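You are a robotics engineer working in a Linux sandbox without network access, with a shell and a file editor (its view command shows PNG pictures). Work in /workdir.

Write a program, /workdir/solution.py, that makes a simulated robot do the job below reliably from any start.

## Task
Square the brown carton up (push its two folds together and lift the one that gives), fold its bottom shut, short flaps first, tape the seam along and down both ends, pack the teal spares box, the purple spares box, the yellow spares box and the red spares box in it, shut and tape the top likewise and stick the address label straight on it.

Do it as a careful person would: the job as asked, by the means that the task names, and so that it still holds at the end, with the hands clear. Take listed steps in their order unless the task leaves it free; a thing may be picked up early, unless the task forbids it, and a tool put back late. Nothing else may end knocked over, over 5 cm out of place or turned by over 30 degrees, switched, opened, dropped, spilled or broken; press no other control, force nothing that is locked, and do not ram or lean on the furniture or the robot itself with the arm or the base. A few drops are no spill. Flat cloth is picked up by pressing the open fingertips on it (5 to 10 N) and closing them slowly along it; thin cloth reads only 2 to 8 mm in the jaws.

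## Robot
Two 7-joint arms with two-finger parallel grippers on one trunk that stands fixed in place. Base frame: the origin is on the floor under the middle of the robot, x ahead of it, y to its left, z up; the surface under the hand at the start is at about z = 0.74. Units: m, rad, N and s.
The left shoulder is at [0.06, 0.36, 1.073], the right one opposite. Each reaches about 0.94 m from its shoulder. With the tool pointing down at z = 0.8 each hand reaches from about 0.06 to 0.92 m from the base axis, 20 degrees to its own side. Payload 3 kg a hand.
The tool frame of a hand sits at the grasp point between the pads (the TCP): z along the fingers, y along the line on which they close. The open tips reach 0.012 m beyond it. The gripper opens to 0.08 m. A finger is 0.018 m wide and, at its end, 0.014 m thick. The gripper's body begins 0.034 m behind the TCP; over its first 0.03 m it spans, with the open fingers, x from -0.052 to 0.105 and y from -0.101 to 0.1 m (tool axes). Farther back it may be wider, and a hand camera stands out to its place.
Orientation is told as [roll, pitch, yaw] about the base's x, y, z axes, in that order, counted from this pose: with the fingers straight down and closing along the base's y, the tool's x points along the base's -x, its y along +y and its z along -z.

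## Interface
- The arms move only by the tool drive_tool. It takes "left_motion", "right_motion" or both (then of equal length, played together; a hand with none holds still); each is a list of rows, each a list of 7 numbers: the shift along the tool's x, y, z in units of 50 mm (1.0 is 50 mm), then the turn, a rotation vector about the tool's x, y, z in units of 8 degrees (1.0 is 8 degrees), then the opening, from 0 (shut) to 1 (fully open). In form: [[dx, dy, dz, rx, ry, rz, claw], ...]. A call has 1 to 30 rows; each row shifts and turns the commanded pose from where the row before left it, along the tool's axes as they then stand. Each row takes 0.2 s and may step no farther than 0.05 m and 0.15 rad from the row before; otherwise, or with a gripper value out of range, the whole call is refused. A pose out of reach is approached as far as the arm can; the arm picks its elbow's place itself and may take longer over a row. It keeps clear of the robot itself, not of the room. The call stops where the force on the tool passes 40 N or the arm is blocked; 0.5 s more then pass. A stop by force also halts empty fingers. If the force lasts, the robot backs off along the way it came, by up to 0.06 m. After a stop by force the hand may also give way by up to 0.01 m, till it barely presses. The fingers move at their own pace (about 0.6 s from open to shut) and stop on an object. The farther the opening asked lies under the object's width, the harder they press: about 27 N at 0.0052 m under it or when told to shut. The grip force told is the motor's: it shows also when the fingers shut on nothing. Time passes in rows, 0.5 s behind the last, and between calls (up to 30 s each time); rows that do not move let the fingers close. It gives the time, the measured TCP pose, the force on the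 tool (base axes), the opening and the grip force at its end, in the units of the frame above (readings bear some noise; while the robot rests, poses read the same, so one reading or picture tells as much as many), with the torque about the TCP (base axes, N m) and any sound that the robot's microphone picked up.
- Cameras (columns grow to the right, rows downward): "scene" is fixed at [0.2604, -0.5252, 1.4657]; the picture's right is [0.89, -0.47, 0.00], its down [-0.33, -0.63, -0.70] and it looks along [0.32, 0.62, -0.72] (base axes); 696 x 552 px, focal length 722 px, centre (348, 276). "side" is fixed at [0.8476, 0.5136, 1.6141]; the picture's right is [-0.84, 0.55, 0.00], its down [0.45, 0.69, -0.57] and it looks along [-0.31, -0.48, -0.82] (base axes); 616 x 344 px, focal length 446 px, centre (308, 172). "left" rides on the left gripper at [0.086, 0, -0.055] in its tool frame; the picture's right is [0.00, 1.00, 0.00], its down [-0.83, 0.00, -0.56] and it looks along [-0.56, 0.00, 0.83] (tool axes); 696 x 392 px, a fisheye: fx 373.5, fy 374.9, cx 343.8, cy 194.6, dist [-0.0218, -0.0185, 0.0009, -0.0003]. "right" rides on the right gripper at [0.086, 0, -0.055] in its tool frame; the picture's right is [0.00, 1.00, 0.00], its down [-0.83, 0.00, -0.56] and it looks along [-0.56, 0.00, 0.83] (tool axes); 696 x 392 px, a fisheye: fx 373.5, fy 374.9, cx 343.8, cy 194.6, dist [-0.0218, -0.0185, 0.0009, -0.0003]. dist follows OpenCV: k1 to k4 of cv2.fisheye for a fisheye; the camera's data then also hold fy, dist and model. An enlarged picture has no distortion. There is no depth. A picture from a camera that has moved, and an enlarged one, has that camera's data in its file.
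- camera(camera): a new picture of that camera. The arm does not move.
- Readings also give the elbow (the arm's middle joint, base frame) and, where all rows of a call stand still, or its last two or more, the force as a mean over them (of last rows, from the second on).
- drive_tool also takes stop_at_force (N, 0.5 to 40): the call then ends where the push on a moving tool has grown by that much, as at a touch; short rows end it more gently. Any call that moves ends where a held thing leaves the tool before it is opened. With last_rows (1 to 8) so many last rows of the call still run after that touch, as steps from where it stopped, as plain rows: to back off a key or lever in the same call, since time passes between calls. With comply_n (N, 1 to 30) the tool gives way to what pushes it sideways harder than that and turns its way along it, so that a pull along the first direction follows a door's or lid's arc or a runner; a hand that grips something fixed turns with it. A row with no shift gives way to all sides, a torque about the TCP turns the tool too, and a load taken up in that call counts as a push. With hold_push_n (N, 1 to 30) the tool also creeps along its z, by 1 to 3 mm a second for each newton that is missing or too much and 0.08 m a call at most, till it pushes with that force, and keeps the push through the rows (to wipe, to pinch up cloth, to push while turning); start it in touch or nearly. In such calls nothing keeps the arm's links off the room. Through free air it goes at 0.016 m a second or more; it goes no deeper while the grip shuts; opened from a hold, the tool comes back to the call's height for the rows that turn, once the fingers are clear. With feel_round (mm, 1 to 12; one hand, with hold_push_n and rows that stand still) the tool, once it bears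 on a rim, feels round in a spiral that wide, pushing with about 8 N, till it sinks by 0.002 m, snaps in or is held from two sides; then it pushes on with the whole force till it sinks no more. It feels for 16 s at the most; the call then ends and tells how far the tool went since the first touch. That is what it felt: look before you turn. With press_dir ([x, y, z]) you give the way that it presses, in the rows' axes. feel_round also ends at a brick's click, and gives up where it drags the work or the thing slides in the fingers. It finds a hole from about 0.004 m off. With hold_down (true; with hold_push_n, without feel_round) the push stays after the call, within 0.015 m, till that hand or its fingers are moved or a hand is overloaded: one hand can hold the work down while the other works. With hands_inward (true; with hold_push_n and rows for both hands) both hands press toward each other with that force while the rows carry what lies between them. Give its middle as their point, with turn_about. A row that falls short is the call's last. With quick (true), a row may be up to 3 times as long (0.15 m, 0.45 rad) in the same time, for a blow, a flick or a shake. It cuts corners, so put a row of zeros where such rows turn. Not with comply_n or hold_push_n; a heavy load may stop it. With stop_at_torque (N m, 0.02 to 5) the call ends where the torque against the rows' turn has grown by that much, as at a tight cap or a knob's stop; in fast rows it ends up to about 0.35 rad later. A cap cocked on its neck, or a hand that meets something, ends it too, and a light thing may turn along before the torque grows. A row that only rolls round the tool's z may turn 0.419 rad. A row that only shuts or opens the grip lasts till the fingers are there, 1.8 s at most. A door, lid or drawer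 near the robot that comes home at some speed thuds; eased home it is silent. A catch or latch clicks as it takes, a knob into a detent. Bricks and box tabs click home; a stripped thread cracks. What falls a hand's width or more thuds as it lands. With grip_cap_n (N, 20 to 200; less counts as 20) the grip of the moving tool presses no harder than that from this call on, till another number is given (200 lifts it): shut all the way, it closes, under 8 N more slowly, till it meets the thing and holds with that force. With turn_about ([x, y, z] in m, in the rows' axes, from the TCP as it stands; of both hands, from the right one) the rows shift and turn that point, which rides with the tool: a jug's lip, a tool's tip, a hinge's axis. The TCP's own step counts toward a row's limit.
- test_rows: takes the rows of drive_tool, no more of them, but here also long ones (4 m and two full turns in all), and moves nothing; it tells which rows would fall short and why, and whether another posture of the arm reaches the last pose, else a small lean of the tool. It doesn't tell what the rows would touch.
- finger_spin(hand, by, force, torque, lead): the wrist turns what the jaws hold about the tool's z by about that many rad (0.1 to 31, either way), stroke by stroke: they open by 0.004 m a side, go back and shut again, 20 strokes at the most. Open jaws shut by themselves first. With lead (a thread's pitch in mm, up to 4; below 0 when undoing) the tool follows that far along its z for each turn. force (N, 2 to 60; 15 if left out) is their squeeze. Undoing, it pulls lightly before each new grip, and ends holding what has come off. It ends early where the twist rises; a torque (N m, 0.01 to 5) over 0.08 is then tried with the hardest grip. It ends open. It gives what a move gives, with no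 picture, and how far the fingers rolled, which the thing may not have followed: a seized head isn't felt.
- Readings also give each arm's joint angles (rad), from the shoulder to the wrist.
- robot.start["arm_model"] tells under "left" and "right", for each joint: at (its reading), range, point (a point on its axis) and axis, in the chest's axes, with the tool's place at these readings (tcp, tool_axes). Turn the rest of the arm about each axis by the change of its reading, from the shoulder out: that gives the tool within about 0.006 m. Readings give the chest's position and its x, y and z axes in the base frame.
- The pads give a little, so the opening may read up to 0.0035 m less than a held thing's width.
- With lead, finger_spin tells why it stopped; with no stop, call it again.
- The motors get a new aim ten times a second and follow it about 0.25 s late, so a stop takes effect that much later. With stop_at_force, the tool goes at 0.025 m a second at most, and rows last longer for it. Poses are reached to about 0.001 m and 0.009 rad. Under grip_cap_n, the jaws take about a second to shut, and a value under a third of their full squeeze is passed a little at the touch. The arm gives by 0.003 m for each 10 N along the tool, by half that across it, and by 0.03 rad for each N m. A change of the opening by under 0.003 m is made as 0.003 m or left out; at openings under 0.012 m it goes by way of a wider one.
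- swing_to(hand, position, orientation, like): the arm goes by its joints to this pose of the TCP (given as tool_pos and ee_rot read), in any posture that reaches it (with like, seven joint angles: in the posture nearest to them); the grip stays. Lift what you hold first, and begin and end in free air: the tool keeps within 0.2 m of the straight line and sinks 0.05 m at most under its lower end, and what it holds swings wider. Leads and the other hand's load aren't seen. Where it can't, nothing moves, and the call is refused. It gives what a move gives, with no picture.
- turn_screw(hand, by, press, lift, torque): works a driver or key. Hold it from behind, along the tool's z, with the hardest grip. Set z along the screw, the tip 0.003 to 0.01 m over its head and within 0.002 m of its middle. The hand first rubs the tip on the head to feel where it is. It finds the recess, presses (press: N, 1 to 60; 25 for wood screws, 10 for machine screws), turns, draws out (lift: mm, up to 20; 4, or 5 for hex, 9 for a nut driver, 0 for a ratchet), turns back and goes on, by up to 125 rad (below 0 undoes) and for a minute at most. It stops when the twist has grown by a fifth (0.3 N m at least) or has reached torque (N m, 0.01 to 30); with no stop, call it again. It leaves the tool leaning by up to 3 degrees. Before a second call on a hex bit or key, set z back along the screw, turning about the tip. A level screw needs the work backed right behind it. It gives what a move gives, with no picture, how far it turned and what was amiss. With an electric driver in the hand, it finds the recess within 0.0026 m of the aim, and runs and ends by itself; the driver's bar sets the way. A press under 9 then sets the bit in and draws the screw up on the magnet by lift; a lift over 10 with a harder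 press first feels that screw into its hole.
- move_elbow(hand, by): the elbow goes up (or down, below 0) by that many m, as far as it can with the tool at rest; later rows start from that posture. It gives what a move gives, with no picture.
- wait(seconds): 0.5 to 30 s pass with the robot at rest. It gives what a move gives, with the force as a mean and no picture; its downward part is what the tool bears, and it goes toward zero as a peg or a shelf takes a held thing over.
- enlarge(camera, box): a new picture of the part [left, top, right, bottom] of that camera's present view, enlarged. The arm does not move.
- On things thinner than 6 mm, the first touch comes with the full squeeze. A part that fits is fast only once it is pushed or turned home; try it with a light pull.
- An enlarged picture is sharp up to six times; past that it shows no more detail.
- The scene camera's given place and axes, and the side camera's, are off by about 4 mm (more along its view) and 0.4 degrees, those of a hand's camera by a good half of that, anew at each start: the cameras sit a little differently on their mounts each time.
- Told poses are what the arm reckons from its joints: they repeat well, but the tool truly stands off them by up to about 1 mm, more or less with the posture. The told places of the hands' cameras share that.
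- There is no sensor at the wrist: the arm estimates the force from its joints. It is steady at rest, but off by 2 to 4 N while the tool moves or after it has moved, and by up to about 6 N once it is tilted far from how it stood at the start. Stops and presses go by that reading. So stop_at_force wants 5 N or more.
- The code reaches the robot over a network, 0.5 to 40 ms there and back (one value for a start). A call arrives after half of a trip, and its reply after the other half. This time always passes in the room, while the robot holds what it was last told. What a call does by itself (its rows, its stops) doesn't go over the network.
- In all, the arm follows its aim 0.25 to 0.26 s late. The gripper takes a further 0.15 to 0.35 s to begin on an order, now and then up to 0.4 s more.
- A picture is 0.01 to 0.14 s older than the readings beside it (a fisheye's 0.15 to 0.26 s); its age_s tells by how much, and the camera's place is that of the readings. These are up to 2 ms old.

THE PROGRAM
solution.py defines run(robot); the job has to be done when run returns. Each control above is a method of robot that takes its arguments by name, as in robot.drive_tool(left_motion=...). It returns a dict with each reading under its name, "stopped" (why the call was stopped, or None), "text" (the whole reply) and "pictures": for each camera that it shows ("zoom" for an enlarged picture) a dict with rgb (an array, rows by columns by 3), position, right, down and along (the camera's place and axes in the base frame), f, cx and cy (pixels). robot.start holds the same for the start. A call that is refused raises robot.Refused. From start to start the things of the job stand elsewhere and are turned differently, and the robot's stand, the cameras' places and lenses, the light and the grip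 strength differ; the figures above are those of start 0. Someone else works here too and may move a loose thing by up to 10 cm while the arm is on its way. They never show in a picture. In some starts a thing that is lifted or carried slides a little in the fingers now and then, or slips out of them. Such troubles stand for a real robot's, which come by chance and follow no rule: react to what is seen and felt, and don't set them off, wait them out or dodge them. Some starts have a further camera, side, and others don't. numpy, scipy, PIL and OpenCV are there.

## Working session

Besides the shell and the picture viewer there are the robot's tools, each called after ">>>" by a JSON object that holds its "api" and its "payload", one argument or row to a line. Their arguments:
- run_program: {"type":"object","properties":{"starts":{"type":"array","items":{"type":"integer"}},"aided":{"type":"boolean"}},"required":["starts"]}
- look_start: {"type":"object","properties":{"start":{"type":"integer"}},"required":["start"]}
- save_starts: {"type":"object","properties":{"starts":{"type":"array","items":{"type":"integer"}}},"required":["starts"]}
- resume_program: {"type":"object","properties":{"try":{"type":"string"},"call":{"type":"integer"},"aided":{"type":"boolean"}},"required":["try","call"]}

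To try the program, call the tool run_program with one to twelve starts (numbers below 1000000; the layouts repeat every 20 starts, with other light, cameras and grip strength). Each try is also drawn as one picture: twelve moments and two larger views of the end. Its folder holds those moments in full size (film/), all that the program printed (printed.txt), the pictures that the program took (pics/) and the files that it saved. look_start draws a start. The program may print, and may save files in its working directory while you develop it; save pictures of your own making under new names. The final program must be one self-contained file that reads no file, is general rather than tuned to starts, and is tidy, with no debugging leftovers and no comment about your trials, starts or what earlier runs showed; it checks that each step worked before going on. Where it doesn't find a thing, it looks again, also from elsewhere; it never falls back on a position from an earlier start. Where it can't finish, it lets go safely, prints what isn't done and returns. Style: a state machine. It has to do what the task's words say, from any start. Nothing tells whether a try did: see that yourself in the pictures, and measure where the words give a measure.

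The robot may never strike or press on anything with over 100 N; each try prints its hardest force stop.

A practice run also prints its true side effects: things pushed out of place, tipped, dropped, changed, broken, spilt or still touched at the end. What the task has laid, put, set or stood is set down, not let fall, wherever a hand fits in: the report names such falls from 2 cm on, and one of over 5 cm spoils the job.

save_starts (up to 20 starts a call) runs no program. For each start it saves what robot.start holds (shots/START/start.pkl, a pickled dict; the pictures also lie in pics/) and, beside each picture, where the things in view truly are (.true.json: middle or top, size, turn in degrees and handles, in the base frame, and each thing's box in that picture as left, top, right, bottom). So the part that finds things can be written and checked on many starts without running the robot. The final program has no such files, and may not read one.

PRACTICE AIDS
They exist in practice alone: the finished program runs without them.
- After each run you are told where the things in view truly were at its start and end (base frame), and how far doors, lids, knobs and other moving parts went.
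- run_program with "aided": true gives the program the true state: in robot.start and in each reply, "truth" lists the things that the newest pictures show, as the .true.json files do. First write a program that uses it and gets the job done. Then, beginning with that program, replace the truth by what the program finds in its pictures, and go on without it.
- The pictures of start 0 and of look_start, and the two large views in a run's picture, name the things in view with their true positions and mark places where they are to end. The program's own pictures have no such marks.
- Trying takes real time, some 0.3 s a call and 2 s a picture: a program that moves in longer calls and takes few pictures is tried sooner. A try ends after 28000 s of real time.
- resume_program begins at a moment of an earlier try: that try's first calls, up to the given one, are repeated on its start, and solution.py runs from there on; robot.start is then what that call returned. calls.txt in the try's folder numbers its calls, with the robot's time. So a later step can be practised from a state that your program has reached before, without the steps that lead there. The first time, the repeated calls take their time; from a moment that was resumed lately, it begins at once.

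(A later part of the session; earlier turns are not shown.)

```bash
cd /workdir; cat src/p3_things.py
```

```text
# -------------------------------------------------------------------- things

HALF_LENGTH, HALF_WIDTH = 0.112, 0.082  # to the middle of the carton's boards
HALF_HEIGHT = 0.051                     # to the hinges of the long flaps
SHORT_DROP = 0.004                      # the short flaps are hinged this much lower
FLAP = 0.08
SKIN = 0.00175                          # half the thickness of the board
BOX_SIZES = {'teal': (0.075, 0.05, 0.04), 'purple': (0.07, 0.046, 0.042),
             'yellow': (0.048, 0.048, 0.032), 'red': (0.065, 0.04, 0.025)}
LABEL_LENGTH, LABEL_WIDTH = 0.114, 0.076
FEEDER_HEIGHT = 0.075
HANDLE = vec(-0.04, -0.017, 0.029)      # these five in the frame of the lying gun
ROLL = vec(0.037, 0.008, 0.029)
ROLLER = vec(0.141, -0.050, 0.029)
BLADE = vec(0.130, -0.0245, 0.029)
NOSE = vec(0.1535, -0.05, 0.0)
ROLLER_RADIUS = 0.0125


def rim(x, y, z, count=3):
    """Points along the sides of a level rectangle with half sizes x and y."""
    corners = rectangle(-x, x, -y, y)
    steps = np.arange(count)[:, None, None] / count
    return level((corners + steps * (np.roll(corners, 1, 0) - corners)).reshape(-1, 2), z)


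class FlatCarton(Thing):
    """The carton as it comes; its folds lie at y = +-0.19."""

    yaws = np.arange(-60, 61, 3)
    blocks = [(-0.132, 0.132, -0.192, 0.192, 0.013)]
    middle = 0.0

    def parts(self):
        panels = [(0.0505, -0.192, 0.192, 0.008), (0.1313, -0.187, 0.027, 0.0135),
                  (0.13, 0.033, 0.187, 0.007), (0.1313, -0.027, 0.187, 0.005)]
        return [('brown', np.array([level(rectangle(-x, x, y0, y1), z)
                                    for x, y0, y1, z in panels]))]

    def marks(self):
        return [('brown', rim(0.122, 0.182, 0.01, 8))]


class Carton(Thing):
    """The squared carton, standing or lying with its working end towards the robot.

    Its further values are its skew and how far the four flaps of that end
    (two short, two long) are folded in. The other end is shut or stands open.
    """

    yaws = np.arange(-90, 90, 3)

    def __init__(self, frame, lying, shut, short=0.0, long=0.0, loose=10.0):
        self.lying, self.shut = lying, shut
        self.shape = [(0.0, 4.0)] + [(angle, loose) for angle in (short, short, long, long)]
        super().__init__(*frame.origin[:2], frame.yaw)
        self.below = HALF_HEIGHT + (SKIN if shut else FLAP)
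        self.middle = HALF_LENGTH + SKIN if lying else self.below
        above = HALF_HEIGHT + SKIN + FLAP * cos(min(short, long))
        x, y = HALF_LENGTH + SKIN, HALF_WIDTH + SKIN - FLAP * sin(min(long, 0))
        self.blocks = [(-above, self.below, -y, y, 2 * x) if lying
                       else (-x, x, -y, y, self.below + above)]

    @property
    def skew(self):
        return self.values[3]

    @property
    def flaps(self):
        return self.values[4:]

    @property
    def top(self):
        """The frame in the middle of the upper end, at the long flaps' hinges."""
        return self.frame.moved(z=self.middle + HALF_HEIGHT)

    def placed(self, points):
        if self.lying:
            points = points @ ry(-90).T
            points[..., 1] += (points[..., 2] + self.middle) * np.tan(np.radians(self.skew))
        else:
            points = points + points[..., 1:2] * vec(np.tan(np.radians(self.skew)), 0, 0)
        return points + self.middle * UP

    def parts(self):
        faces = []
        for k, out in enumerate((vec(1, 0, 0), vec(-1, 0, 0), vec(0, 1, 0), vec(0, -1, 0))):
            away, half = (HALF_LENGTH, HALF_WIDTH) if k < 2 else (HALF_WIDTH, HALF_LENGTH)
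            hinge, along = HALF_HEIGHT - SHORT_DROP * (k < 2), np.cross(UP, out)
            outer, wide, narrow = out * (away + SKIN), along * (half + SKIN), along * (half - 0.004)
            strips = [(outer - hinge * UP, 2 * hinge * UP, wide),
                      (outer + hinge * UP,
                       FLAP * (UP * cos(self.flaps[k]) - out * sin(self.flaps[k])), narrow)]
            if not self.shut:
                strips.append((outer - hinge * UP, -FLAP * UP, narrow))
            faces += [[a - w, a + w, a + run + w, a + run - w] for a, run, w in strips]
        if self.shut:
            faces.append(level(rectangle(-HALF_LENGTH, HALF_LENGTH, -HALF_WIDTH, HALF_WIDTH),
                               -HALF_HEIGHT))
        return [('brown', self.placed(np.array(faces)))]

    def marks(self):
        x, y = HALF_LENGTH - 0.004, HALF_WIDTH - 0.004
        heights = [0.006 - self.below, 0.0, HALF_HEIGHT - 0.006]
        if abs(self.flaps).max() < 20:
            heights.append(HALF_HEIGHT + FLAP - 0.015)
        return [('brown', self.placed(np.concatenate([rim(x, y, z, 2) for z in heights])))]


class Box(Thing):
    """A spares box; its size is along x, y and z."""

    yaws = np.arange(-90, 90, 10)

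    def __init__(self, colour, size):
        super().__init__()
        self.colour, self.size = colour, vec(*size)
        x, y, z = size
        self.blocks = [(-x / 2, x / 2, -y / 2, y / 2, z)]

    def at(self, x, y, yaw):
        moved = Box(self.colour, self.size)
        moved.values[:] = moved.prior[:] = x, y, yaw
        return moved

    def parts(self):
        *sides, height = self.blocks[0]
        return [(self.colour, prism(rectangle(*sides), 0, height))]

    def marks(self):
        x, y, z = self.size
        return [(self.colour, rim(x / 2 - 0.005, y / 2 - 0.003, z - 0.004))]


class Label(Thing):
    """The label on its feeder; x points from its free end into the feeder."""

    yaws = np.arange(-180, 180, 6)
    blocks = [(-0.04, 0.086, -0.06, 0.06, FEEDER_HEIGHT),
              (-0.057, 0.0, -0.038, 0.038, FEEDER_HEIGHT)]

    def parts(self):
        x, y = LABEL_LENGTH / 2, LABEL_WIDTH / 2
        return [('white', level(rectangle(-x, x, -y, y), FEEDER_HEIGHT)[None])]

    def marks(self):
        around = [(x, y) for x in (-0.01, 0.02, 0.05, 0.075) for y in (-0.048, 0.048)]
        around += [(0.072, y) for y in (-0.025, 0, 0.025)]
        return [('white', rim(0.051, 0.033, FEEDER_HEIGHT)),
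                ('dark', level(np.array(around), FEEDER_HEIGHT))]


class Gun(Thing):
    """The tape gun on its side; x points from its handle to its roller."""

    yaws = np.arange(-180, 180, 5)
    blocks = [(-0.153, -0.02, -0.028, -0.006, 0.046), (-0.017, 0.091, -0.022, 0.038, 0.058),
              (0.007, 0.067, -0.046, 0.062, 0.058), (0.09, 0.154, -0.063, 0.0, 0.058)]

    def parts(self):
        y = HANDLE[1]
        return [('orange', prism(circle(ROLL, 0.054), 0.007, 0.0555)),
                ('red', level(circle(ROLL, 0.038), 0.0555)[None]),
                ('red', prism(rectangle(-0.1515, -0.022, y - 0.01, y + 0.01), 0.013, 0.045))]

    def marks(self):
        handle = np.c_[np.linspace(-0.145, -0.035, 8), np.full(8, HANDLE[1])]
        return [('orange', level(circle(ROLL, 0.046, 10), 0.055)),
                ('red', level(circle(ROLL, 0.028, 6), 0.055)), ('red', level(handle, 0.04))]


class Leaflet(Thing):
    """The leaflet that leans back behind the work; its foot lies along y."""

    yaws = np.arange(-30, 31, 3)
    blocks = [(0.51 * (z - 0.033), 0.25, -0.21, 0.21, z) for z in np.linspace(0.033, 0.265, 8)]

    @staticmethod
    def on_sheet(points):
        return np.c_[points[:, 0] * sin(27), points[:, 1], points[:, 0] * cos(27)]

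    def parts(self):
        return [('white', self.on_sheet(rectangle(0, 0.297, -0.21, 0.21))[None])]

    def marks(self):
        along = np.linspace(-0.2, 0.2, 11)
        sides = np.array([(0.035, -1), (0.035, 1), (0.07, -1), (0.07, 1)])
        return [('white', self.on_sheet(np.r_[np.c_[0 * along + 0.008, along], sides * (1, 0.203)])),
                ('dim', self.on_sheet(np.r_[np.c_[0 * along - 0.012, along], sides * (1, 0.222)]))]



class Held(Thing):
    """A thing in a hand. Its values tell how it has slid along the tool's axes and about its y."""

    def __init__(self, thing, hand, grasp, width):
        super().__init__()
        self.values, self.prior = np.zeros((2, 4))
        self.spread = vec(0.005, 0.0015, 0.005, 10)
        self.thing, self.hand, self.grasp, self.width = thing, hand, grasp, width
        self.pose = grasp[:2]
        self.shapes = [(colour, (thing.frame.to_base(faces) - grasp.p) @ grasp.R)
                       for colour, faces in thing.parts()]

    @property
    def frame(self):
        return self

    def to_base(self, points):
        return (points @ ry(self.values[3]).T + self.values[:3]) @ self.pose[1].T + self.pose[0]

    def parts(self):
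        return self.shapes

    def corrected(self, goal):
        """The goal that holds the thing as goal would, had it not slid."""
        R = goal.R @ ry(-self.values[3])
        return Goal(goal.p - R @ (self.values[:3] * (1, 0, 1)), R, 0.0)
```

```bash
cd /workdir; cat src/p4_poses.py
```

```text
# ------------------------------------------------------------ room for a hand

def lattice(x, y, z):
    return np.stack(np.meshgrid(x, y, z), -1).reshape(-1, 3)


HAND_BODY = np.concatenate([
    lattice((-0.022, 0, 0.022), np.linspace(-0.101, 0.101, 11), (-0.034, -0.07, -0.105)),
    lattice((-0.052, -0.035, 0.035), (-0.03, 0, 0.03), (-0.036, -0.07, -0.105)),
    lattice((0.06, 0.085, 0.11), (-0.015, 0.015), (-0.043, -0.081)),
    *[level(circle(vec(0, 0), 0.048, 10), z) for z in (-0.13, -0.16, -0.19, -0.22, -0.25)]])


def hand_points(goals):
    """Points on a hand's surface at each of these goals."""
    clouds = []
    for p, R, grip in goals:
        fingers = [(x, s * (grip * OPENING / 2 + y), z) for x in (-0.009, 0.009) for s in (1, -1)
                   for y, z in ((0, TIP), (0.014, TIP), (0.018, -0.008), (0.026, -0.025))]
        clouds.append(np.concatenate([HAND_BODY, fingers]) @ R.T + p)
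    return np.concatenate(clouds)


def body_points(thing):
    """Points that fill a thing's lower part."""
    return thing.frame.to_base(np.concatenate([
        lattice(np.linspace(x0, x1, int((x1 - x0) / 0.02) + 2),
                np.linspace(y0, y1, int((y1 - y0) / 0.02) + 2), [0.005, min(height, 0.08)])
        for x0, x1, y0, y1, height in thing.blocks]))


def clearance(points, things):
    """The least distance from the points to the things; below 0 inside one."""
    least = 1.0
    for thing in things:
        local = thing.frame.to_local(points)
        for x0, x1, y0, y1, height in thing.blocks:
            outside = np.maximum(vec(x0, y0, -1) - local, local - vec(x1, y1, height))
            distance = np.linalg.norm(np.maximum(outside, 0), axis=1)
            least = min(least, (distance + np.minimum(outside.max(axis=1), 0)).min())
    return least


def swept(pairs):
    return hand_points([goal for pair in pairs for goal in pair])


# --------------------------------------------------------- poses of the hands

FINGER_EDGE = vec(0.009, 0.0, TIP)      # the fingertips' edge on the camera's side


def pair(goal_of, *args):
    """The goals of both hands; goal_of takes +1 for the left one, -1 for the right."""
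    return goal_of(1, *args), goal_of(-1, *args)


def leaning(s, lean, twist):
    """Tool axes leaning out to side s; twist 90 has the camera inside, -90 outside."""
    return rx(-s * lean) @ rz(s * twist) @ DOWN


def on_fold(s, flat, angle, roll, corner, sink):
    """Fingertips on a fold, with the walls opened to angle and the long one raised by roll."""
    own, other = (roll, angle - roll) if s > 0 else (angle - roll, roll)
    length, under = (0.22, 0.002) if s > 0 else (0.16, 0.007 + sink)
    squeeze = np.interp(angle, [2, 8, 20, 40, 70], [0.013, 0.011, 0.004, 0.002, 0.001])
    R = flat.R @ leaning(s, np.clip(other - 28, 0, 52), -s * 90)
    y = corner + s * (length * cos(own) + 2 * SKIN * sin(max(own, other)) - squeeze)
    z = 2 * SKIN * max(cos(own), cos(other)) + length * sin(own)
    return Goal(flat(0, y, z) - R @ (FINGER_EDGE * (-s, 1, 1) - under * UP), R, 0.6)


OVERBEND = 133                          # the creases give only when bent well past square
LYING_CORNER = 0.09


def squaring_approach(flat):
    def beside(s, gap, height):
        goal = on_fold(s, flat, 2, 0, -0.03, 0)
        return goal._replace(p=goal.p + flat.R @ vec(0, s * (0.013 + gap), height))
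    return [pair(beside, *place) for place in ((0.008, 0.12), (0.008, 0.03), (0.004, 0.0))]


def squaring_arc(flat, angles):
    return [pair(on_fold, flat, angle, np.interp(angle, [16, 60, 180], [0, 30, 90]),
                 np.interp(angle, [40, 70, 130], [-0.03, -0.005, LYING_CORNER]),
                 np.interp(angle, [60, OVERBEND], [0, 0.003])) for angle in angles]


def squaring_lay_down(flat):
    pairs = []
    for u in np.linspace(0, 1, 26)[1:]:
        angle = np.interp(u, [0, 0.4, 1], [OVERBEND, 108, 93])
        short = np.interp(u, [0, 0.4, 1], [OVERBEND / 2, 45, 12])
        pairs.append(pair(on_fold, flat, angle, angle - short, LYING_CORNER, 0.003))
    return pairs


def squaring_release(flat):
    left, right = squaring_lay_down(flat)[-1]
    return [(left._replace(p=flat(0, y, z) - left.R @ (FINGER_EDGE * (-1, 1, 1))),
             right._replace(p=right.p + flat.R @ vec(0, -away, up)))
            for y, z, away, up in ((0.082, 0.2225, 0.04, 0.0), (0.1, 0.226, 0.04, 0.01),
                                   (0.11, 0.25, 0.04, 0.08))]


def squaring_sweep(flat):
    pairs = (squaring_approach(flat) + squaring_arc(flat, np.linspace(2, OVERBEND, 14))
             + squaring_lay_down(flat)[::4] + squaring_release(flat))
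    return swept(pairs)


def over_side(s, carton):
    """Halfway between fingers down and a hold on the carton's side."""
    return Goal(carton.frame(0, s * 0.17, carton.middle + 0.2),
                carton.frame.R @ leaning(s, 30, 60), 1.0)


class Turn:
    """A quarter turn of the carton between both hands, near side up."""

    def __init__(self, grip, swing, slope=12.0, late=0.0):
        self.grip = grip                # the fingertips' x and z from the walls' middle
        self.swing, self.slope = swing, slope
        self.late = late                # the share of the turn that keeps the first yaw

    def hold(self, s, middle, yaw, turned, gap, swing=None):
        axes = rz(yaw) @ ry(turned)
        R = axes @ ry(self.swing if swing is None else swing) @ leaning(s, 90 - self.slope, 90)
        tips = middle + axes @ vec(self.grip[0], s * (HALF_WIDTH + SKIN + gap), self.grip[1])
        return Goal(tips - R @ FINGER_EDGE, R, 1.0)

    def at(self, carton, turned, gap, above=0.0, swing=None):
        middle = carton.frame(z=carton.middle + above)
        return pair(self.hold, middle, carton.frame.yaw, turned, gap, swing)

    def carry(self, start, end, gap):
        pairs = []
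        for u in np.linspace(0, 1, 19):
            middle = start.frame() + u * (end.frame() - start.frame())
            middle[2] += 0.012 + end.middle * sin(90 * u) + start.middle * cos(90 * u)
            yaw = np.interp(u, [self.late, 1], [start.frame.yaw, end.frame.yaw])
            pairs.append(pair(self.hold, middle, yaw, 90 * u, gap))
        return pairs

    def sweep(self, start, end):
        """Points of all the room that the hands and the carton need."""
        pairs = [self.at(start, 0, 0.025), *self.carry(start, end, 0)[::3], self.at(end, 90, 0.025)]
        return np.concatenate([swept(pairs), body_points(start), body_points(end)])


STAND_UP = Turn((-0.005, 0.025), -50)
LAY_DOWN = Turn((-0.045, 0.0), -35)
SET_UPRIGHT = Turn((-0.035, 0.045), -90, slope=15, late=0.6)


def on_flap(hinge, out, angle, radius, R, face, gap, grip):
    """Fingertips on a flap folded in by angle; face +1 is its outer face, -1 its inner."""
    along = UP * cos(angle) - out * sin(angle)
    normal = face * (out * cos(angle) + UP * sin(angle))
    stand = 0.009 * abs(normal @ R[:, 0]) + (0.014 + grip * OPENING / 2) * abs(normal @ R[:, 1])
    return Goal(hinge + radius * along + (SKIN + stand + gap) * normal - TIP * R[:, 2], R, grip)


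def on_short_flap(s, top, angle, gap=0.0, above=0.0):
    R = top.R @ (ry(4) @ rz(-123) if s > 0 else ry(-10) @ rz(57)) @ DOWN
    radius = np.interp(angle, [0, 90, 130, 160], [0.06, 0.05, 0.04, 0.036])
    return on_flap(top(s * HALF_LENGTH, 0, above - SHORT_DROP), top.R @ vec(s, 0, 0),
                   angle, radius, R, 1, gap, 0.0)


def on_long_flap(s, top, angle, gap=0.0, above=0.0):
    R = top.R @ leaning(s, np.interp(angle, [0, 90], [35, 28]), -90)
    radius = np.interp(angle, [-20, 0, 90], [0.065, 0.058, 0.05])
    return on_flap(top(0, s * HALF_WIDTH, above), top.R @ vec(0, s, 0),
                   angle, radius, R, 1, gap, 1.0)


def in_long_flap(s, top, angle, gap=0.0, above=0.0):
    return on_flap(top(0, s * HALF_WIDTH, above), top.R @ vec(0, s, 0),
                   angle, 0.06, top.R @ leaning(s, 15, -90), -1, gap, 1.0)


def grip_depth(box, packing):
    """The tall boxes go in first and are taken at the top, as the hand cannot go deeper."""
    return 0.002 if packing and box.size[2] > 0.035 else 0.007


def box_grasps(box, packing):
    """Goals that hold a box; for packing, across its width and off its middle."""
    for quarter in range(4):
        yaw = box.frame.yaw + 90 * quarter
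        length, width = box.size[quarter % 2], box.size[1 - quarter % 2]
        if abs(wrap(yaw - easy_yaw('left', box.frame()))) > 155 or width > (length if packing else 0.071):
            continue
        spare = length / 2 - 0.01
        choices = ([(PACKING_TILT, min(spare, 0.054 - length / 2))] if packing
                   else product((0, -20, 20, 40), (0, 0.7 * spare, -0.7 * spare)))
        for tilt, back in choices:
            place = box.frame(z=box.size[2] - grip_depth(box, packing)) - back * rz(yaw)[:, 0]
            yield Goal(place, rz(yaw) @ ry(tilt) @ DOWN, min(1.0, (width + 0.018) / OPENING))


PACKING_TILT = 6
FREE_TO_THE_LEFT = 0.5                  # beyond this y a wall may stand


def backed(goal, distance):
    return goal._replace(p=goal.p - distance * goal.R[:, 2])


def carried(goal, before, after):
    """The goal that holds a thing at its new place as goal held it at the old."""
    turn = after.frame.R @ before.frame.R.T
    return Goal(after.frame() + turn @ (goal.p - before.frame()), turn @ goal.R, goal.grip)


def box_presses(box):
    """Goals that press the shut fingertips on a box's top."""
    for tilt, yaw in product((0, 25, -25), (0, 45, -45, 90, -90)):
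        R = rz(yaw) @ ry(tilt) @ DOWN
        yield Goal(box.frame(z=box.size[2] - 0.003 + 0.009 * sin(abs(tilt))) - TIP * R[:, 2], R, 0.0)


def flat_places(flat):
    """Places for the flat carton at which both wrists can square it, the nearest first."""
    yaw = np.clip(flat.yaw, -4, 12)
    shifts = sorted(product((0, -0.03, 0.03), np.arange(0, -0.15, -0.01)), key=np.linalg.norm)
    return [Frame(*(flat.origin[:2] + shift), yaw) for shift in shifts]


def on_flat(flat):
    """The goal that presses the fingertips on the flat carton's middle."""
    return Goal(flat(0, 0, 0.004 + TIP), flat.R @ DOWN, 1.0)


def within_reach(box):
    return 0.43 < box.values[0] < 0.78 and 0.0 < box.values[1] < 0.41


def left_arm_points(goals):
    """Points on the left hand and on the underside of its wrist at each of these goals."""
    clouds = [hand_points(goals)]
    for goal in goals:
        joint, axis = backed(goal, 0.21).p, goal.R[:, 2]
        inward = np.cross(axis, np.cross(vec(0.2, 0.33, 1.3) - joint, axis))
        for distance in (0.02, 0.09, 0.16):
            middle = joint + distance * inward / np.linalg.norm(inward)
            clouds += [level(circle(middle, radius, 8), middle[2] - drop)
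                       for radius, drop in ((0.09, 0.02), (0.05, 0.065))]
    return np.concatenate(clouds)


def leftmost(goal):
    """How far to the left the hand and its wrist reach on the way to a goal."""
    return left_arm_points([goal, backed(goal, 0.13)])[:, 1].max()


def best_grasp(box, packing, obstacles):
    """The grasp that keeps best clear of the obstacles and of the left wall, or None."""
    best, best_score = None, -np.inf
    for goal in box_grasps(box, packing):
        points = left_arm_points([backed(goal, distance) for distance in (0, 0.03, 0.07)])
        lifted = body_points(box) + UP * 0.005 - 0.045 * goal.R[:, 2]
        room = min(clearance(points, obstacles), clearance(lifted, obstacles) + 0.004,
                   points[:, 2].min() - TABLE)
        outside = max(leftmost(goal) - FREE_TO_THE_LEFT, 0)
        score = (min(room, 0.015) - 0.004 * np.hypot(*goal.R[:2, 2]) - 0.2 * outside
                 - 0.1 * np.linalg.norm((goal.p - box.frame())[:2])
                 - 0.00002 * abs(twist('left', goal) + 60))
        if room > 0.004 and outside < 0.025 and score > best_score:
            best, best_score = goal, score
    return best


def on_handle(gun, above=0.0, grip=0.7):
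    return Goal(gun.frame(*HANDLE) + above * UP, gun.frame.R @ DOWN, grip)


def tipped(gun, pitch, above):
    """The goal that holds the gun tipped up, with its nose that far above the table."""
    R = gun.frame.R @ ry(pitch)
    height = TABLE + above + (R @ (HANDLE - NOSE))[2]
    return Goal(at_height(gun.frame(*HANDLE), height), R @ DOWN, 0.0)


def lifting(thing, grasp):
    """The way off the table. The gun leaves it hanging, or it would turn in the fingers."""
    if isinstance(thing, Gun):
        return [tipped(thing, pitch, 0.002) for pitch in range(0, 51, 10)] + [tipped(thing, 65, 0.05)]
    return [backed(grasp, distance)._replace(grip=0.0) for distance in (0.0, 0.025, 0.06)]


def gun_at(top, x, z, slant, y=0.0, point=ROLLER):
    """The goal that puts a point of the held gun over the seam; slant 0 has it hanging."""
    ahead, up = top.R @ vec(sin(slant), 0, -cos(slant)), top.R @ vec(cos(slant), 0, sin(slant))
    arm = point - HANDLE
    return Goal(top(x, y, z) - arm[0] * ahead - arm[1] * up,
                np.stack([-ahead, up, -np.cross(ahead, up)], 1), 0.0)


def gun_points(goal):
    """Points of the hand and of the gun in it."""
    outline = np.concatenate([level(circle(ROLL, 0.055), z) for z in (0, 0.058)])
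    return np.concatenate([hand_points([goal]), (outline - HANDLE) @ (goal.R @ DOWN).T + goal.p])


def pinching(yaw, steep):
    """Tool axes that point along yaw, steep below level, and close over and under."""
    return rz(yaw) @ ry(steep - 90) @ rz(-90) @ DOWN


def label_pinch(label):
    """The way onto the label's free end: the lower finger slips under it and lifts it."""
    R = pinching(label.frame.yaw, 60)
    end, ahead = label.frame(-LABEL_LENGTH / 2, 0, FEEDER_HEIGHT), label.frame.R[:, 0]
    under = end + 0.004 * ahead - 0.011 * UP + 0.022 * (ahead * sin(60) + UP * cos(60))
    under = under - TIP * R[:, 2]
    places = (under - 0.006 * ahead - 0.05 * R[:, 2], under - 0.006 * ahead, under,
              end + 0.042 * ahead - 0.034 * R[:, 2] + 0.003 * UP)
    return [Goal(place, R, 0.55) for place in places]
```

```bash
cd /workdir; sed -n 1,420p src/p5_job.py
```

```text
# ------------------------------------------------------------------- the job

FOUND = 0.55                            # the share of an outline that has to be seen
SURE = 0.75                             # the share that spares a search
LONG_ANGLES = (-14, 5, 25, 50, 88)      # at which a long flap is looked for
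ROOM = 0.006                            # the least gap between a hand and a thing
USUAL_PLACE = Frame(0.535, -0.09, 27)   # where both arms reach all round the carton
TAPE_LEG = 0.046                        # how far the tape goes down each end
LABEL_OFFSET = 0.039                    # the label's middle lies this far beside the seam
STEPS = ('square the carton up', 'fold its bottom shut', 'tape its bottom', 'pack the boxes',
         'fold its top shut', 'tape its top', 'stick the label on')
MOST_VISITS = {'clear': 18, 'pack': 7, 'tape': 3}   # without progress; 5 for the other states


class Job:
    """The state machine: each state is a method that returns the next one."""

    def __init__(self, robot):
        self.robot = robot
        self.arms = Arms(robot)
        self.eyes = {hand: Eye() for hand in HANDS}
        self.carton, self.label = FlatCarton(), Label()
        self.leaflet, self.gun = Leaflet(), Gun()
        self.boxes = [Box(colour, size) for colour, size in BOX_SIZES.items()]
        self.place = USUAL_PLACE
        self.parked = 0.0               # how far the gun was set aside, to the right
        self.piles = {-1: TABLE + 2 * SKIN, 1: TABLE + 2 * SKIN}
        self.held = None
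        self.done = 0                   # how many of the STEPS
        self.visits = Counter()

    def run(self):
        state = self.survey
        while state:
            name = state.__name__
            visit = name, self.done // 3, len(self.boxes)
            self.visits[visit] += 1
            if self.visits[visit] > MOST_VISITS.get(name, 5):
                break
            try:
                state = state()
                self.arms.rest(*HANDS)
            except (Trouble, self.robot.Refused) as trouble:
                print(f'{name}: {trouble}')
                if not self.let_go():
                    break
        if self.done < len(STEPS):
            print('Not done:', ', '.join(STEPS[self.done:]))

    def let_go(self):
        """Put down what is held and take both hands away; False if that fails."""
        arms = self.arms
        for _ in range(3):
            try:
                arms.settle(*HANDS)
                if arms.way_back:
                    arms.move(**arms.way_back, step=0.01)
                empty = [hand for hand in HANDS if not (self.held and self.held.hand == hand)]
                arms.move(**{hand: backed(Goal(*arms.aim[hand]), 0.025) for hand in empty}, step=0.01)
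                arms.rest(*empty)
                if self.held:
                    self.put_down(self.held.thing)
                    arms.rest(*HANDS)
                return True
            except (Trouble, self.robot.Refused) as trouble:
                print(f'letting go: {trouble}')
        return False

    # ---- looking

    def shoot(self, *hands):
        return [View(self.robot.camera(camera=hand)['pictures'][hand], self.eyes[hand],
                     self.arms.pose(hand), self.arms.width(hand)) for hand in hands]

    def look(self, **goals):
        self.arms.travel(**goals, hold=1)
        return self.shoot(*goals)

    def overview(self, yaw=0):
        views = []
        for ahead, tilt in ((-0.06, 2), (0.13, 20)):
            views += self.look(**{
                hand: viewpoint(Frame(0.55, s * 0.26, yaw)(ahead), 0.53 / cos(tilt), yaw, tilt)
                for hand, s in SIDE.items()})
        return views

    def find(self, thing, views):
        """Fit a thing where it was, else search near there, then everywhere; True if found."""
        before = thing.values.copy()
        for radius in (0, 0.13, 3):
            allowed = around(before, radius)
            if isinstance(thing, Box):
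                allowed &= ~around(self.gun.frame(*ROLL), 0.07) & ~around(self.gun.frame(-0.09), 0.08)
            if allowed.any():
                thing.search(views, allowed)
            fit([thing], views)
            if thing.support > (FOUND if radius else SURE):
                return True
        thing.values[:] = thing.prior[:] = before
        return False

    def still_there(self, thing, views):
        """Refine a thing's place from close by; True if it has not been moved."""
        before = thing.values.copy()
        fit([thing], views, reaches=(12, 6, 6))
        shift = thing.values - before
        return thing.support > FOUND and np.hypot(*shift[:2]) < 0.008 and abs(shift[2]) < 6

    def locate(self, *things):
        """Find things on the table, looking from other sides for those that are missed."""
        for yaw in (0, 70, -70):
            views = self.overview(yaw)
            things = [thing for thing in things if not self.find(thing, views)]
            if not things:
                return
        raise Trouble('not found: ' + ', '.join(type(thing).__name__ for thing in things))

    def look_at_carton(self, *guesses):
        """See which of the guesses the carton is, where it is, and how its flaps stand."""
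        views, frame = [], self.carton.frame
        for swing in (35, -25):
            views += self.look(**{
                hand: viewpoint(frame(z=guesses[0].middle), 0.45, frame.yaw - s * 90 - swing, 32)
                for hand, s in SIDE.items()})
            found = [guess for guess in guesses if self.find(guess, views)]
            if found:
                self.carton = carton = max(found, key=lambda guess: guess.support)
                if isinstance(carton, Carton) and not carton.lying:
                    for k, angles in ((6, LONG_ANGLES), (7, LONG_ANGLES), (4, (0, 88)), (5, (0, 88))):
                        try_values(carton, views, k, angles, margin=200)
                    fit([carton], views)
                return carton
        raise Trouble('the carton is not as it should be')

    def look_at_flaps(self, *angles):
        """Look at the standing carton, whose flaps should have one of these (short, long) angles."""
        frame, shut = self.carton.frame, self.carton.shut
        return self.look_at_carton(*(Carton(frame, False, shut, *pair) for pair in angles))

    def come_to_carton(self, left, right):
        """Travel to goals near the carton, and see that it is still there."""
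        self.arms.travel(left, right, hold=1)
        if not self.still_there(copy.deepcopy(self.carton), self.shoot(*HANDS)):
            raise Trouble('the carton has moved')

    # ---- picking and placing

    def pick_up(self, hand, thing, grasp, width):
        """From above the grasp, take hold of a thing of that width and lift it."""
        arms = self.arms
        arms.settle(hand)
        arms.go(hand, backed(grasp, 0.07))
        if arms.go(hand, grasp, step=0.01, hold=1, touch=12):
            raise Trouble('the fingers met something on the way down')
        arms.go(hand, grasp._replace(grip=0.0), hold=4)
        if not width - 0.005 < arms.width(hand) < width + 0.003:
            arms.go(hand, [grasp, grasp], hold=3)
            raise Trouble(f'the {hand} hand did not get hold of the thing')
        self.held = Held(thing, hand, grasp, width)
        self.check_hold()
        arms.go(hand, lifting(thing, grasp), step=0.015, turn=5.0)

    def check_hold(self, *views):
        """See that the held thing is still there, and how it has slid in the fingers."""
        held = self.held
        if self.arms.width(held.hand) < 0.005:
            self.held = None
            raise Trouble(f'the {held.hand} hand has lost what it held')
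        held.pose, held.prior = self.arms.pose(held.hand), held.values.copy()
        held.spread[0] = 0.005 if views or held.thing is not self.gun else 0.0001
        fit([held], [*views, *self.shoot(held.hand)], reaches=(24, 12, 6, 3))

    def put_down(self, place):
        """Set the held thing down so that it lies like place, a thing of its kind."""
        arms, held = self.arms, self.held
        grasp = carried(held.grasp, held.thing, place)
        way = lifting(place, grasp)[::-1]
        arms.travel(**{held.hand: way[0]._replace(p=way[0].p + 0.03 * UP)}, hold=1)
        self.check_hold()
        arms.go(held.hand, [held.corrected(goal) for goal in way[:-1]], step=0.015, turn=5.0)
        arms.go(held.hand, held.corrected(grasp), step=0.005, hold=2, touch=12)
        arms.go(held.hand, Goal(grip=grasp.grip), hold=3)
        self.held = None
        held.thing.values[:] = held.thing.prior[:] = place.values
        arms.go(held.hand, backed(Goal(*arms.aim[held.hand]), 0.08), step=0.02)

    def take_box(self, box, packing, obstacles):
        """Take a box with the left hand, after a last look at it."""
        for last in (False, True):
            grasp = best_grasp(box, packing, obstacles)
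            if grasp is None:
                raise Trouble(f'no room for the hand at the {box.colour} box')
            if last:
                break
            if not self.still_there(box, self.look(left=backed(grasp, 0.13)._replace(grip=1.0))):
                raise Trouble(f'the {box.colour} box has moved')
        if np.trace(grasp.R.T @ self.arms.aim['left'][1]) < 2.9:
            self.arms.travel(left=backed(grasp, 0.13))
        across = abs(box.frame.R.T @ grasp.R[:, 1])
        self.pick_up('left', box, grasp, box.size[across.argmax()])

    def take_gun(self):
        view = viewpoint(self.gun.frame(-0.02), 0.3, self.gun.frame.yaw + 90, 8)
        views = self.look(right=view)
        if not self.find(self.gun, views):
            self.locate(self.gun)
            raise Trouble('the tape gun has moved')
        views = views + self.look(right=on_handle(self.gun, 0.2, 1.0))
        if not self.still_there(self.gun, views):
            raise Trouble('the tape gun has moved')
        self.pick_up('right', self.gun, on_handle(self.gun), 0.023)

    def shift_gun(self, distance):
        """Set the gun down that much further to the right."""
        self.take_gun()
        self.put_down(Gun(*(self.gun.values - vec(0, distance, 0))))
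        self.parked += distance

    # ---- making room

    def fixed(self):
        return [self.label, self.leaflet]

    def others(self, box):
        return [*self.fixed(), self.gun, *(other for other in self.boxes if other is not box)]

    def stages(self, place):
        """The carton at a working place: on its open top, on its side and upright."""
        return (Carton(place, lying=False, shut=False),
                Carton(Frame(*place.origin[:2], 8), lying=True, shut=True),
                Carton(place, lying=False, shut=True, long=-15))

    def work_sweep(self, place):
        """Points of the room that the work at a place needs once the carton stands."""
        inverted, lying, upright = self.stages(place)
        taping = gun_at(upright.top, HALF_LENGTH + 0.03, -TAPE_LEG, -8)
        return np.concatenate([LAY_DOWN.sweep(inverted, lying), SET_UPRIGHT.sweep(lying, upright),
                               gun_points(taping)])

    def choose_place(self):
        """The working place nearest to the usual one that keeps clear of the fixed things."""
        def merit(shift):
            place = Frame(*(USUAL_PLACE.origin[:2] + shift), USUAL_PLACE.yaw)
            room = min(clearance(self.work_sweep(place), self.fixed()),
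                       clearance(hand_points(label_pinch(self.label)), self.stages(place)[2:]))
            return min(room, 0.015) - 0.05 * np.hypot(*shift), *place.origin[:2]
        _, x, y = max(map(merit, product((0, -0.025, -0.05), np.arange(-0.08, 0.03, 0.02))))
        return Frame(x, y, USUAL_PLACE.yaw)

    def opening_sweep(self, flat):
        """Points of the room that squaring the carton and standing it up need."""
        standing = STAND_UP.sweep(Carton(flat, lying=True, shut=False), self.stages(self.place)[0])
        return np.concatenate([squaring_sweep(flat), standing,
                               body_points(FlatCarton(*flat.origin[:2], flat.yaw))])

    def make_room(self, points):
        """Move the gun or one box out of the way; False if all is clear already."""
        upright = self.stages(self.place)[2]
        if clearance(points, [self.gun]) < ROOM / 2:
            self.park_gun(points)
            return True
        awkward = [box for box in self.boxes if clearance(points, [box]) < ROOM / 2
                   or best_grasp(box, True, [upright, *self.others(box)]) is None]
        if not awkward:
            return False
        nearness = {box: np.linalg.norm(box.frame() - awkward[0].frame()) for box in self.boxes}
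        for box in awkward + sorted(self.boxes, key=nearness.get):
            if self.shift_box(box, points, upright) or box in awkward and self.drag_box(box):
                return True
        raise Trouble('there is no room for the boxes')

    def park_gun(self, points):
        for distance in np.arange(0.02, 0.15, 0.01):
            if clearance(points, [Gun(*(self.gun.values - vec(0, distance, 0)))]) > 2 * ROOM:
                break
        self.shift_gun(distance)

    def shift_box(self, box, points, upright):
        """Set a box down where it is out of the way and easy to pack, if that can be."""
        obstacles = [self.carton, *self.others(box)]
        grasp = best_grasp(box, False, obstacles)
        if grasp is None:
            return False
        spots = sorted(product(np.arange(0.45, 0.73, 0.03), np.arange(0.17, 0.42, 0.03), (0, -90)),
                       key=lambda spot: np.hypot(*(spot[:2] - box.values[:2])) - spot[2] / 3000)
        others = [other for other in self.boxes if other is not box]
        easy = [other for other in others if best_grasp(other, True, [upright, *self.others(other)])]
        for x, y, yaw in spots:
            moved = box.at(x, y, yaw + box.frame.yaw - twist('left', grasp))
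            if (clearance(body_points(moved), obstacles) > 0.025
                    and clearance(points, [moved]) > 2 * ROOM
                    and clearance(left_arm_points([carried(grasp, box, moved)]), obstacles) > ROOM
                    and best_grasp(moved, True, [upright, *self.others(box)])
                    and all(best_grasp(other, True, [upright, moved, *self.others(other)])
                            for other in easy)):
                self.take_box(box, False, obstacles)
                self.put_down(moved)
                return True
        return False

    def drag_box(self, box):
        """Draw a box that cannot be gripped out into the open, if that can be."""
        obstacles = [self.carton, *self.others(box)]
        least = min(clearance(body_points(box), obstacles) - 0.001, ROOM)
        for distance, heading in product((0.035, 0.06), range(-180, 180, 30)):
            shift = rz(heading) @ vec(distance, 0, 0)
            moved = box.at(*(box.values[:2] + shift[:2]), box.frame.yaw)
            way = np.concatenate([body_points(box) + u * shift for u in (0.1, 0.3, 0.6)])
            if (clearance(way, obstacles) < least or not within_reach(moved)
                    or clearance(body_points(moved), obstacles) < 0.02
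                    or best_grasp(moved, False, obstacles) is None):
                continue
            for start in box_presses(box):
                end = carried(start, box, moved)
                if (clearance(left_arm_points([start, backed(start, 0.05), end]), obstacles) > ROOM
                        and leftmost(end) < FREE_TO_THE_LEFT + 0.025):
                    self.drag('left', start, end)
                    return True
        return False

    def drag(self, hand, start, end):
        """Press the fingertips on a thing at start and draw it along to end."""
        arms = self.arms
        arms.travel(**{hand: backed(start, 0.05)})
        arms.go(hand, backed(start, 0.008), step=0.01, hold=1)
        arms.go(hand, [start, end], step=0.004, turn=1.0, hold=1)
        arms.go(hand, backed(end, 0.05), step=0.02)

    # ---- states

    def survey(self):
        """Find all things, and learn from several views how the cameras sit."""
        things = [self.carton, self.label, self.leaflet, self.gun, *self.boxes]
        views = self.overview()
        for thing in things:
            self.find(thing, views)
        for yaw in (-75, 85):
            views += self.look(left=viewpoint(vec(0.58, 0.22, TABLE), 0.38, yaw, 10),
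                               right=viewpoint(vec(0.58, -0.3, TABLE), 0.38, yaw, 10))
        missed = [thing for thing in things if not self.find(thing, views)]
        seen = [thing for thing in things if thing not in missed + [self.leaflet]]
        fit(seen, views, self.eyes.values(), (10, 6, 4, 3))
        fit([self.leaflet], views)
        if missed:
            self.locate(*missed)
        self.place = self.choose_place()
        return self.clear

    def clear(self):
        """Make room round the flat carton and at the working place, and draw it straight."""
        self.locate(self.carton, self.gun, *self.boxes)
        flat = target = self.carton.frame
        if not -8 < flat.yaw < 16 or clearance(self.opening_sweep(flat), self.fixed()) < ROOM:
            target = next((place for place in flat_places(flat)
                           if clearance(self.opening_sweep(place), self.fixed()) > 2 * ROOM), flat)
        midway = FlatCarton(*(flat.origin + target.origin)[:2] / 2, (flat.yaw + target.yaw) / 2)
        if self.make_room(np.concatenate([body_points(midway), self.opening_sweep(target),
                                          self.work_sweep(self.place)])):
            return self.clear
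        if target is not flat:
            self.drag('right', on_flat(flat), on_flat(target))
            return self.clear
        return self.square

    def square(self):
        """Push the two folds together, lift the one that gives, and bend it past square."""
        arms = self.arms
        arms.travel(*squaring_approach(self.carton.frame)[0], hold=1)
        for lower in (False, True):
            if not self.still_there(self.carton, self.shoot(*HANDS)):
                return self.clear
            if not lower:
                flat = self.carton.frame
                arms.settle(*HANDS)
                arms.both(squaring_approach(flat)[1:2], hold=1)
        if arms.both(squaring_approach(flat)[2:], step=0.01, hold=1, touch=12):
            return self.clear
        arms.both(squaring_arc(flat, [2]), step=0.003, hold=1)
        arms.both(squaring_arc(flat, np.linspace(2, 20, 13)[1:]), hold=2)
        arms.both(squaring_arc(flat, np.linspace(20, OVERBEND, 27)[1:]), hold=2)
        arms.wait(25)
        arms.wait(25)
        arms.both(squaring_lay_down(flat), hold=2)
        arms.both(squaring_release(flat)[:1], step=0.004, hold=2)
        arms.both(squaring_release(flat)[1:], step=0.02)
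        return self.stand_up

    def turn_over(self, turn, end):
        """Take the carton between both hands and set it down a quarter turn on."""
        arms, start = self.arms, self.carton
        arms.rest(*HANDS)
        arms.travel(*pair(over_side, start))
        arms.both([turn.at(start, 0, 0.025, 0.08, max(turn.swing, -20)), turn.at(start, 0, 0.025, 0.06)])
        if arms.both([turn.at(start, 0, 0.025)], step=0.02, hold=1, touch=12):
            raise Trouble('the hands met something beside the carton')
        arms.both([turn.at(start, 0, 0.003)], step=0.01, hold=2)
        free = arms.force('left') - arms.force('right')
        arms.both([turn.at(start, 0, -0.005)], step=0.002, hold=2)
        squeeze = (arms.force('left') - arms.force('right') - free) @ start.frame.R[:, 1] / 2
        if abs(squeeze) < 2:
            raise Trouble('the carton is not between the hands')
        arms.both(turn.carry(start, end, -0.005), step=0.015, hold=1)
        arms.both([turn.at(end, 90, -0.005)], step=0.003, hold=2)
        arms.both([turn.at(end, 90, 0.025), turn.at(end, 90, 0.03, 0.06)], step=0.012)
        self.carton = end
        arms.both([pair(over_side, end)])

    def stand_up(self):
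        """Stand the squared carton on its open top."""
        frame = self.carton.frame
        carton = self.look_at_carton(Carton(frame, lying=True, shut=False),
                                     Carton(frame, lying=False, shut=False),
                                     FlatCarton(*frame.origin[:2], frame.yaw))
        if isinstance(carton, FlatCarton):
            return self.clear
        self.done = 1
        if not carton.lying:
            return self.spread
        self.turn_over(STAND_UP, self.stages(self.place)[0])
        return self.stand_up
```

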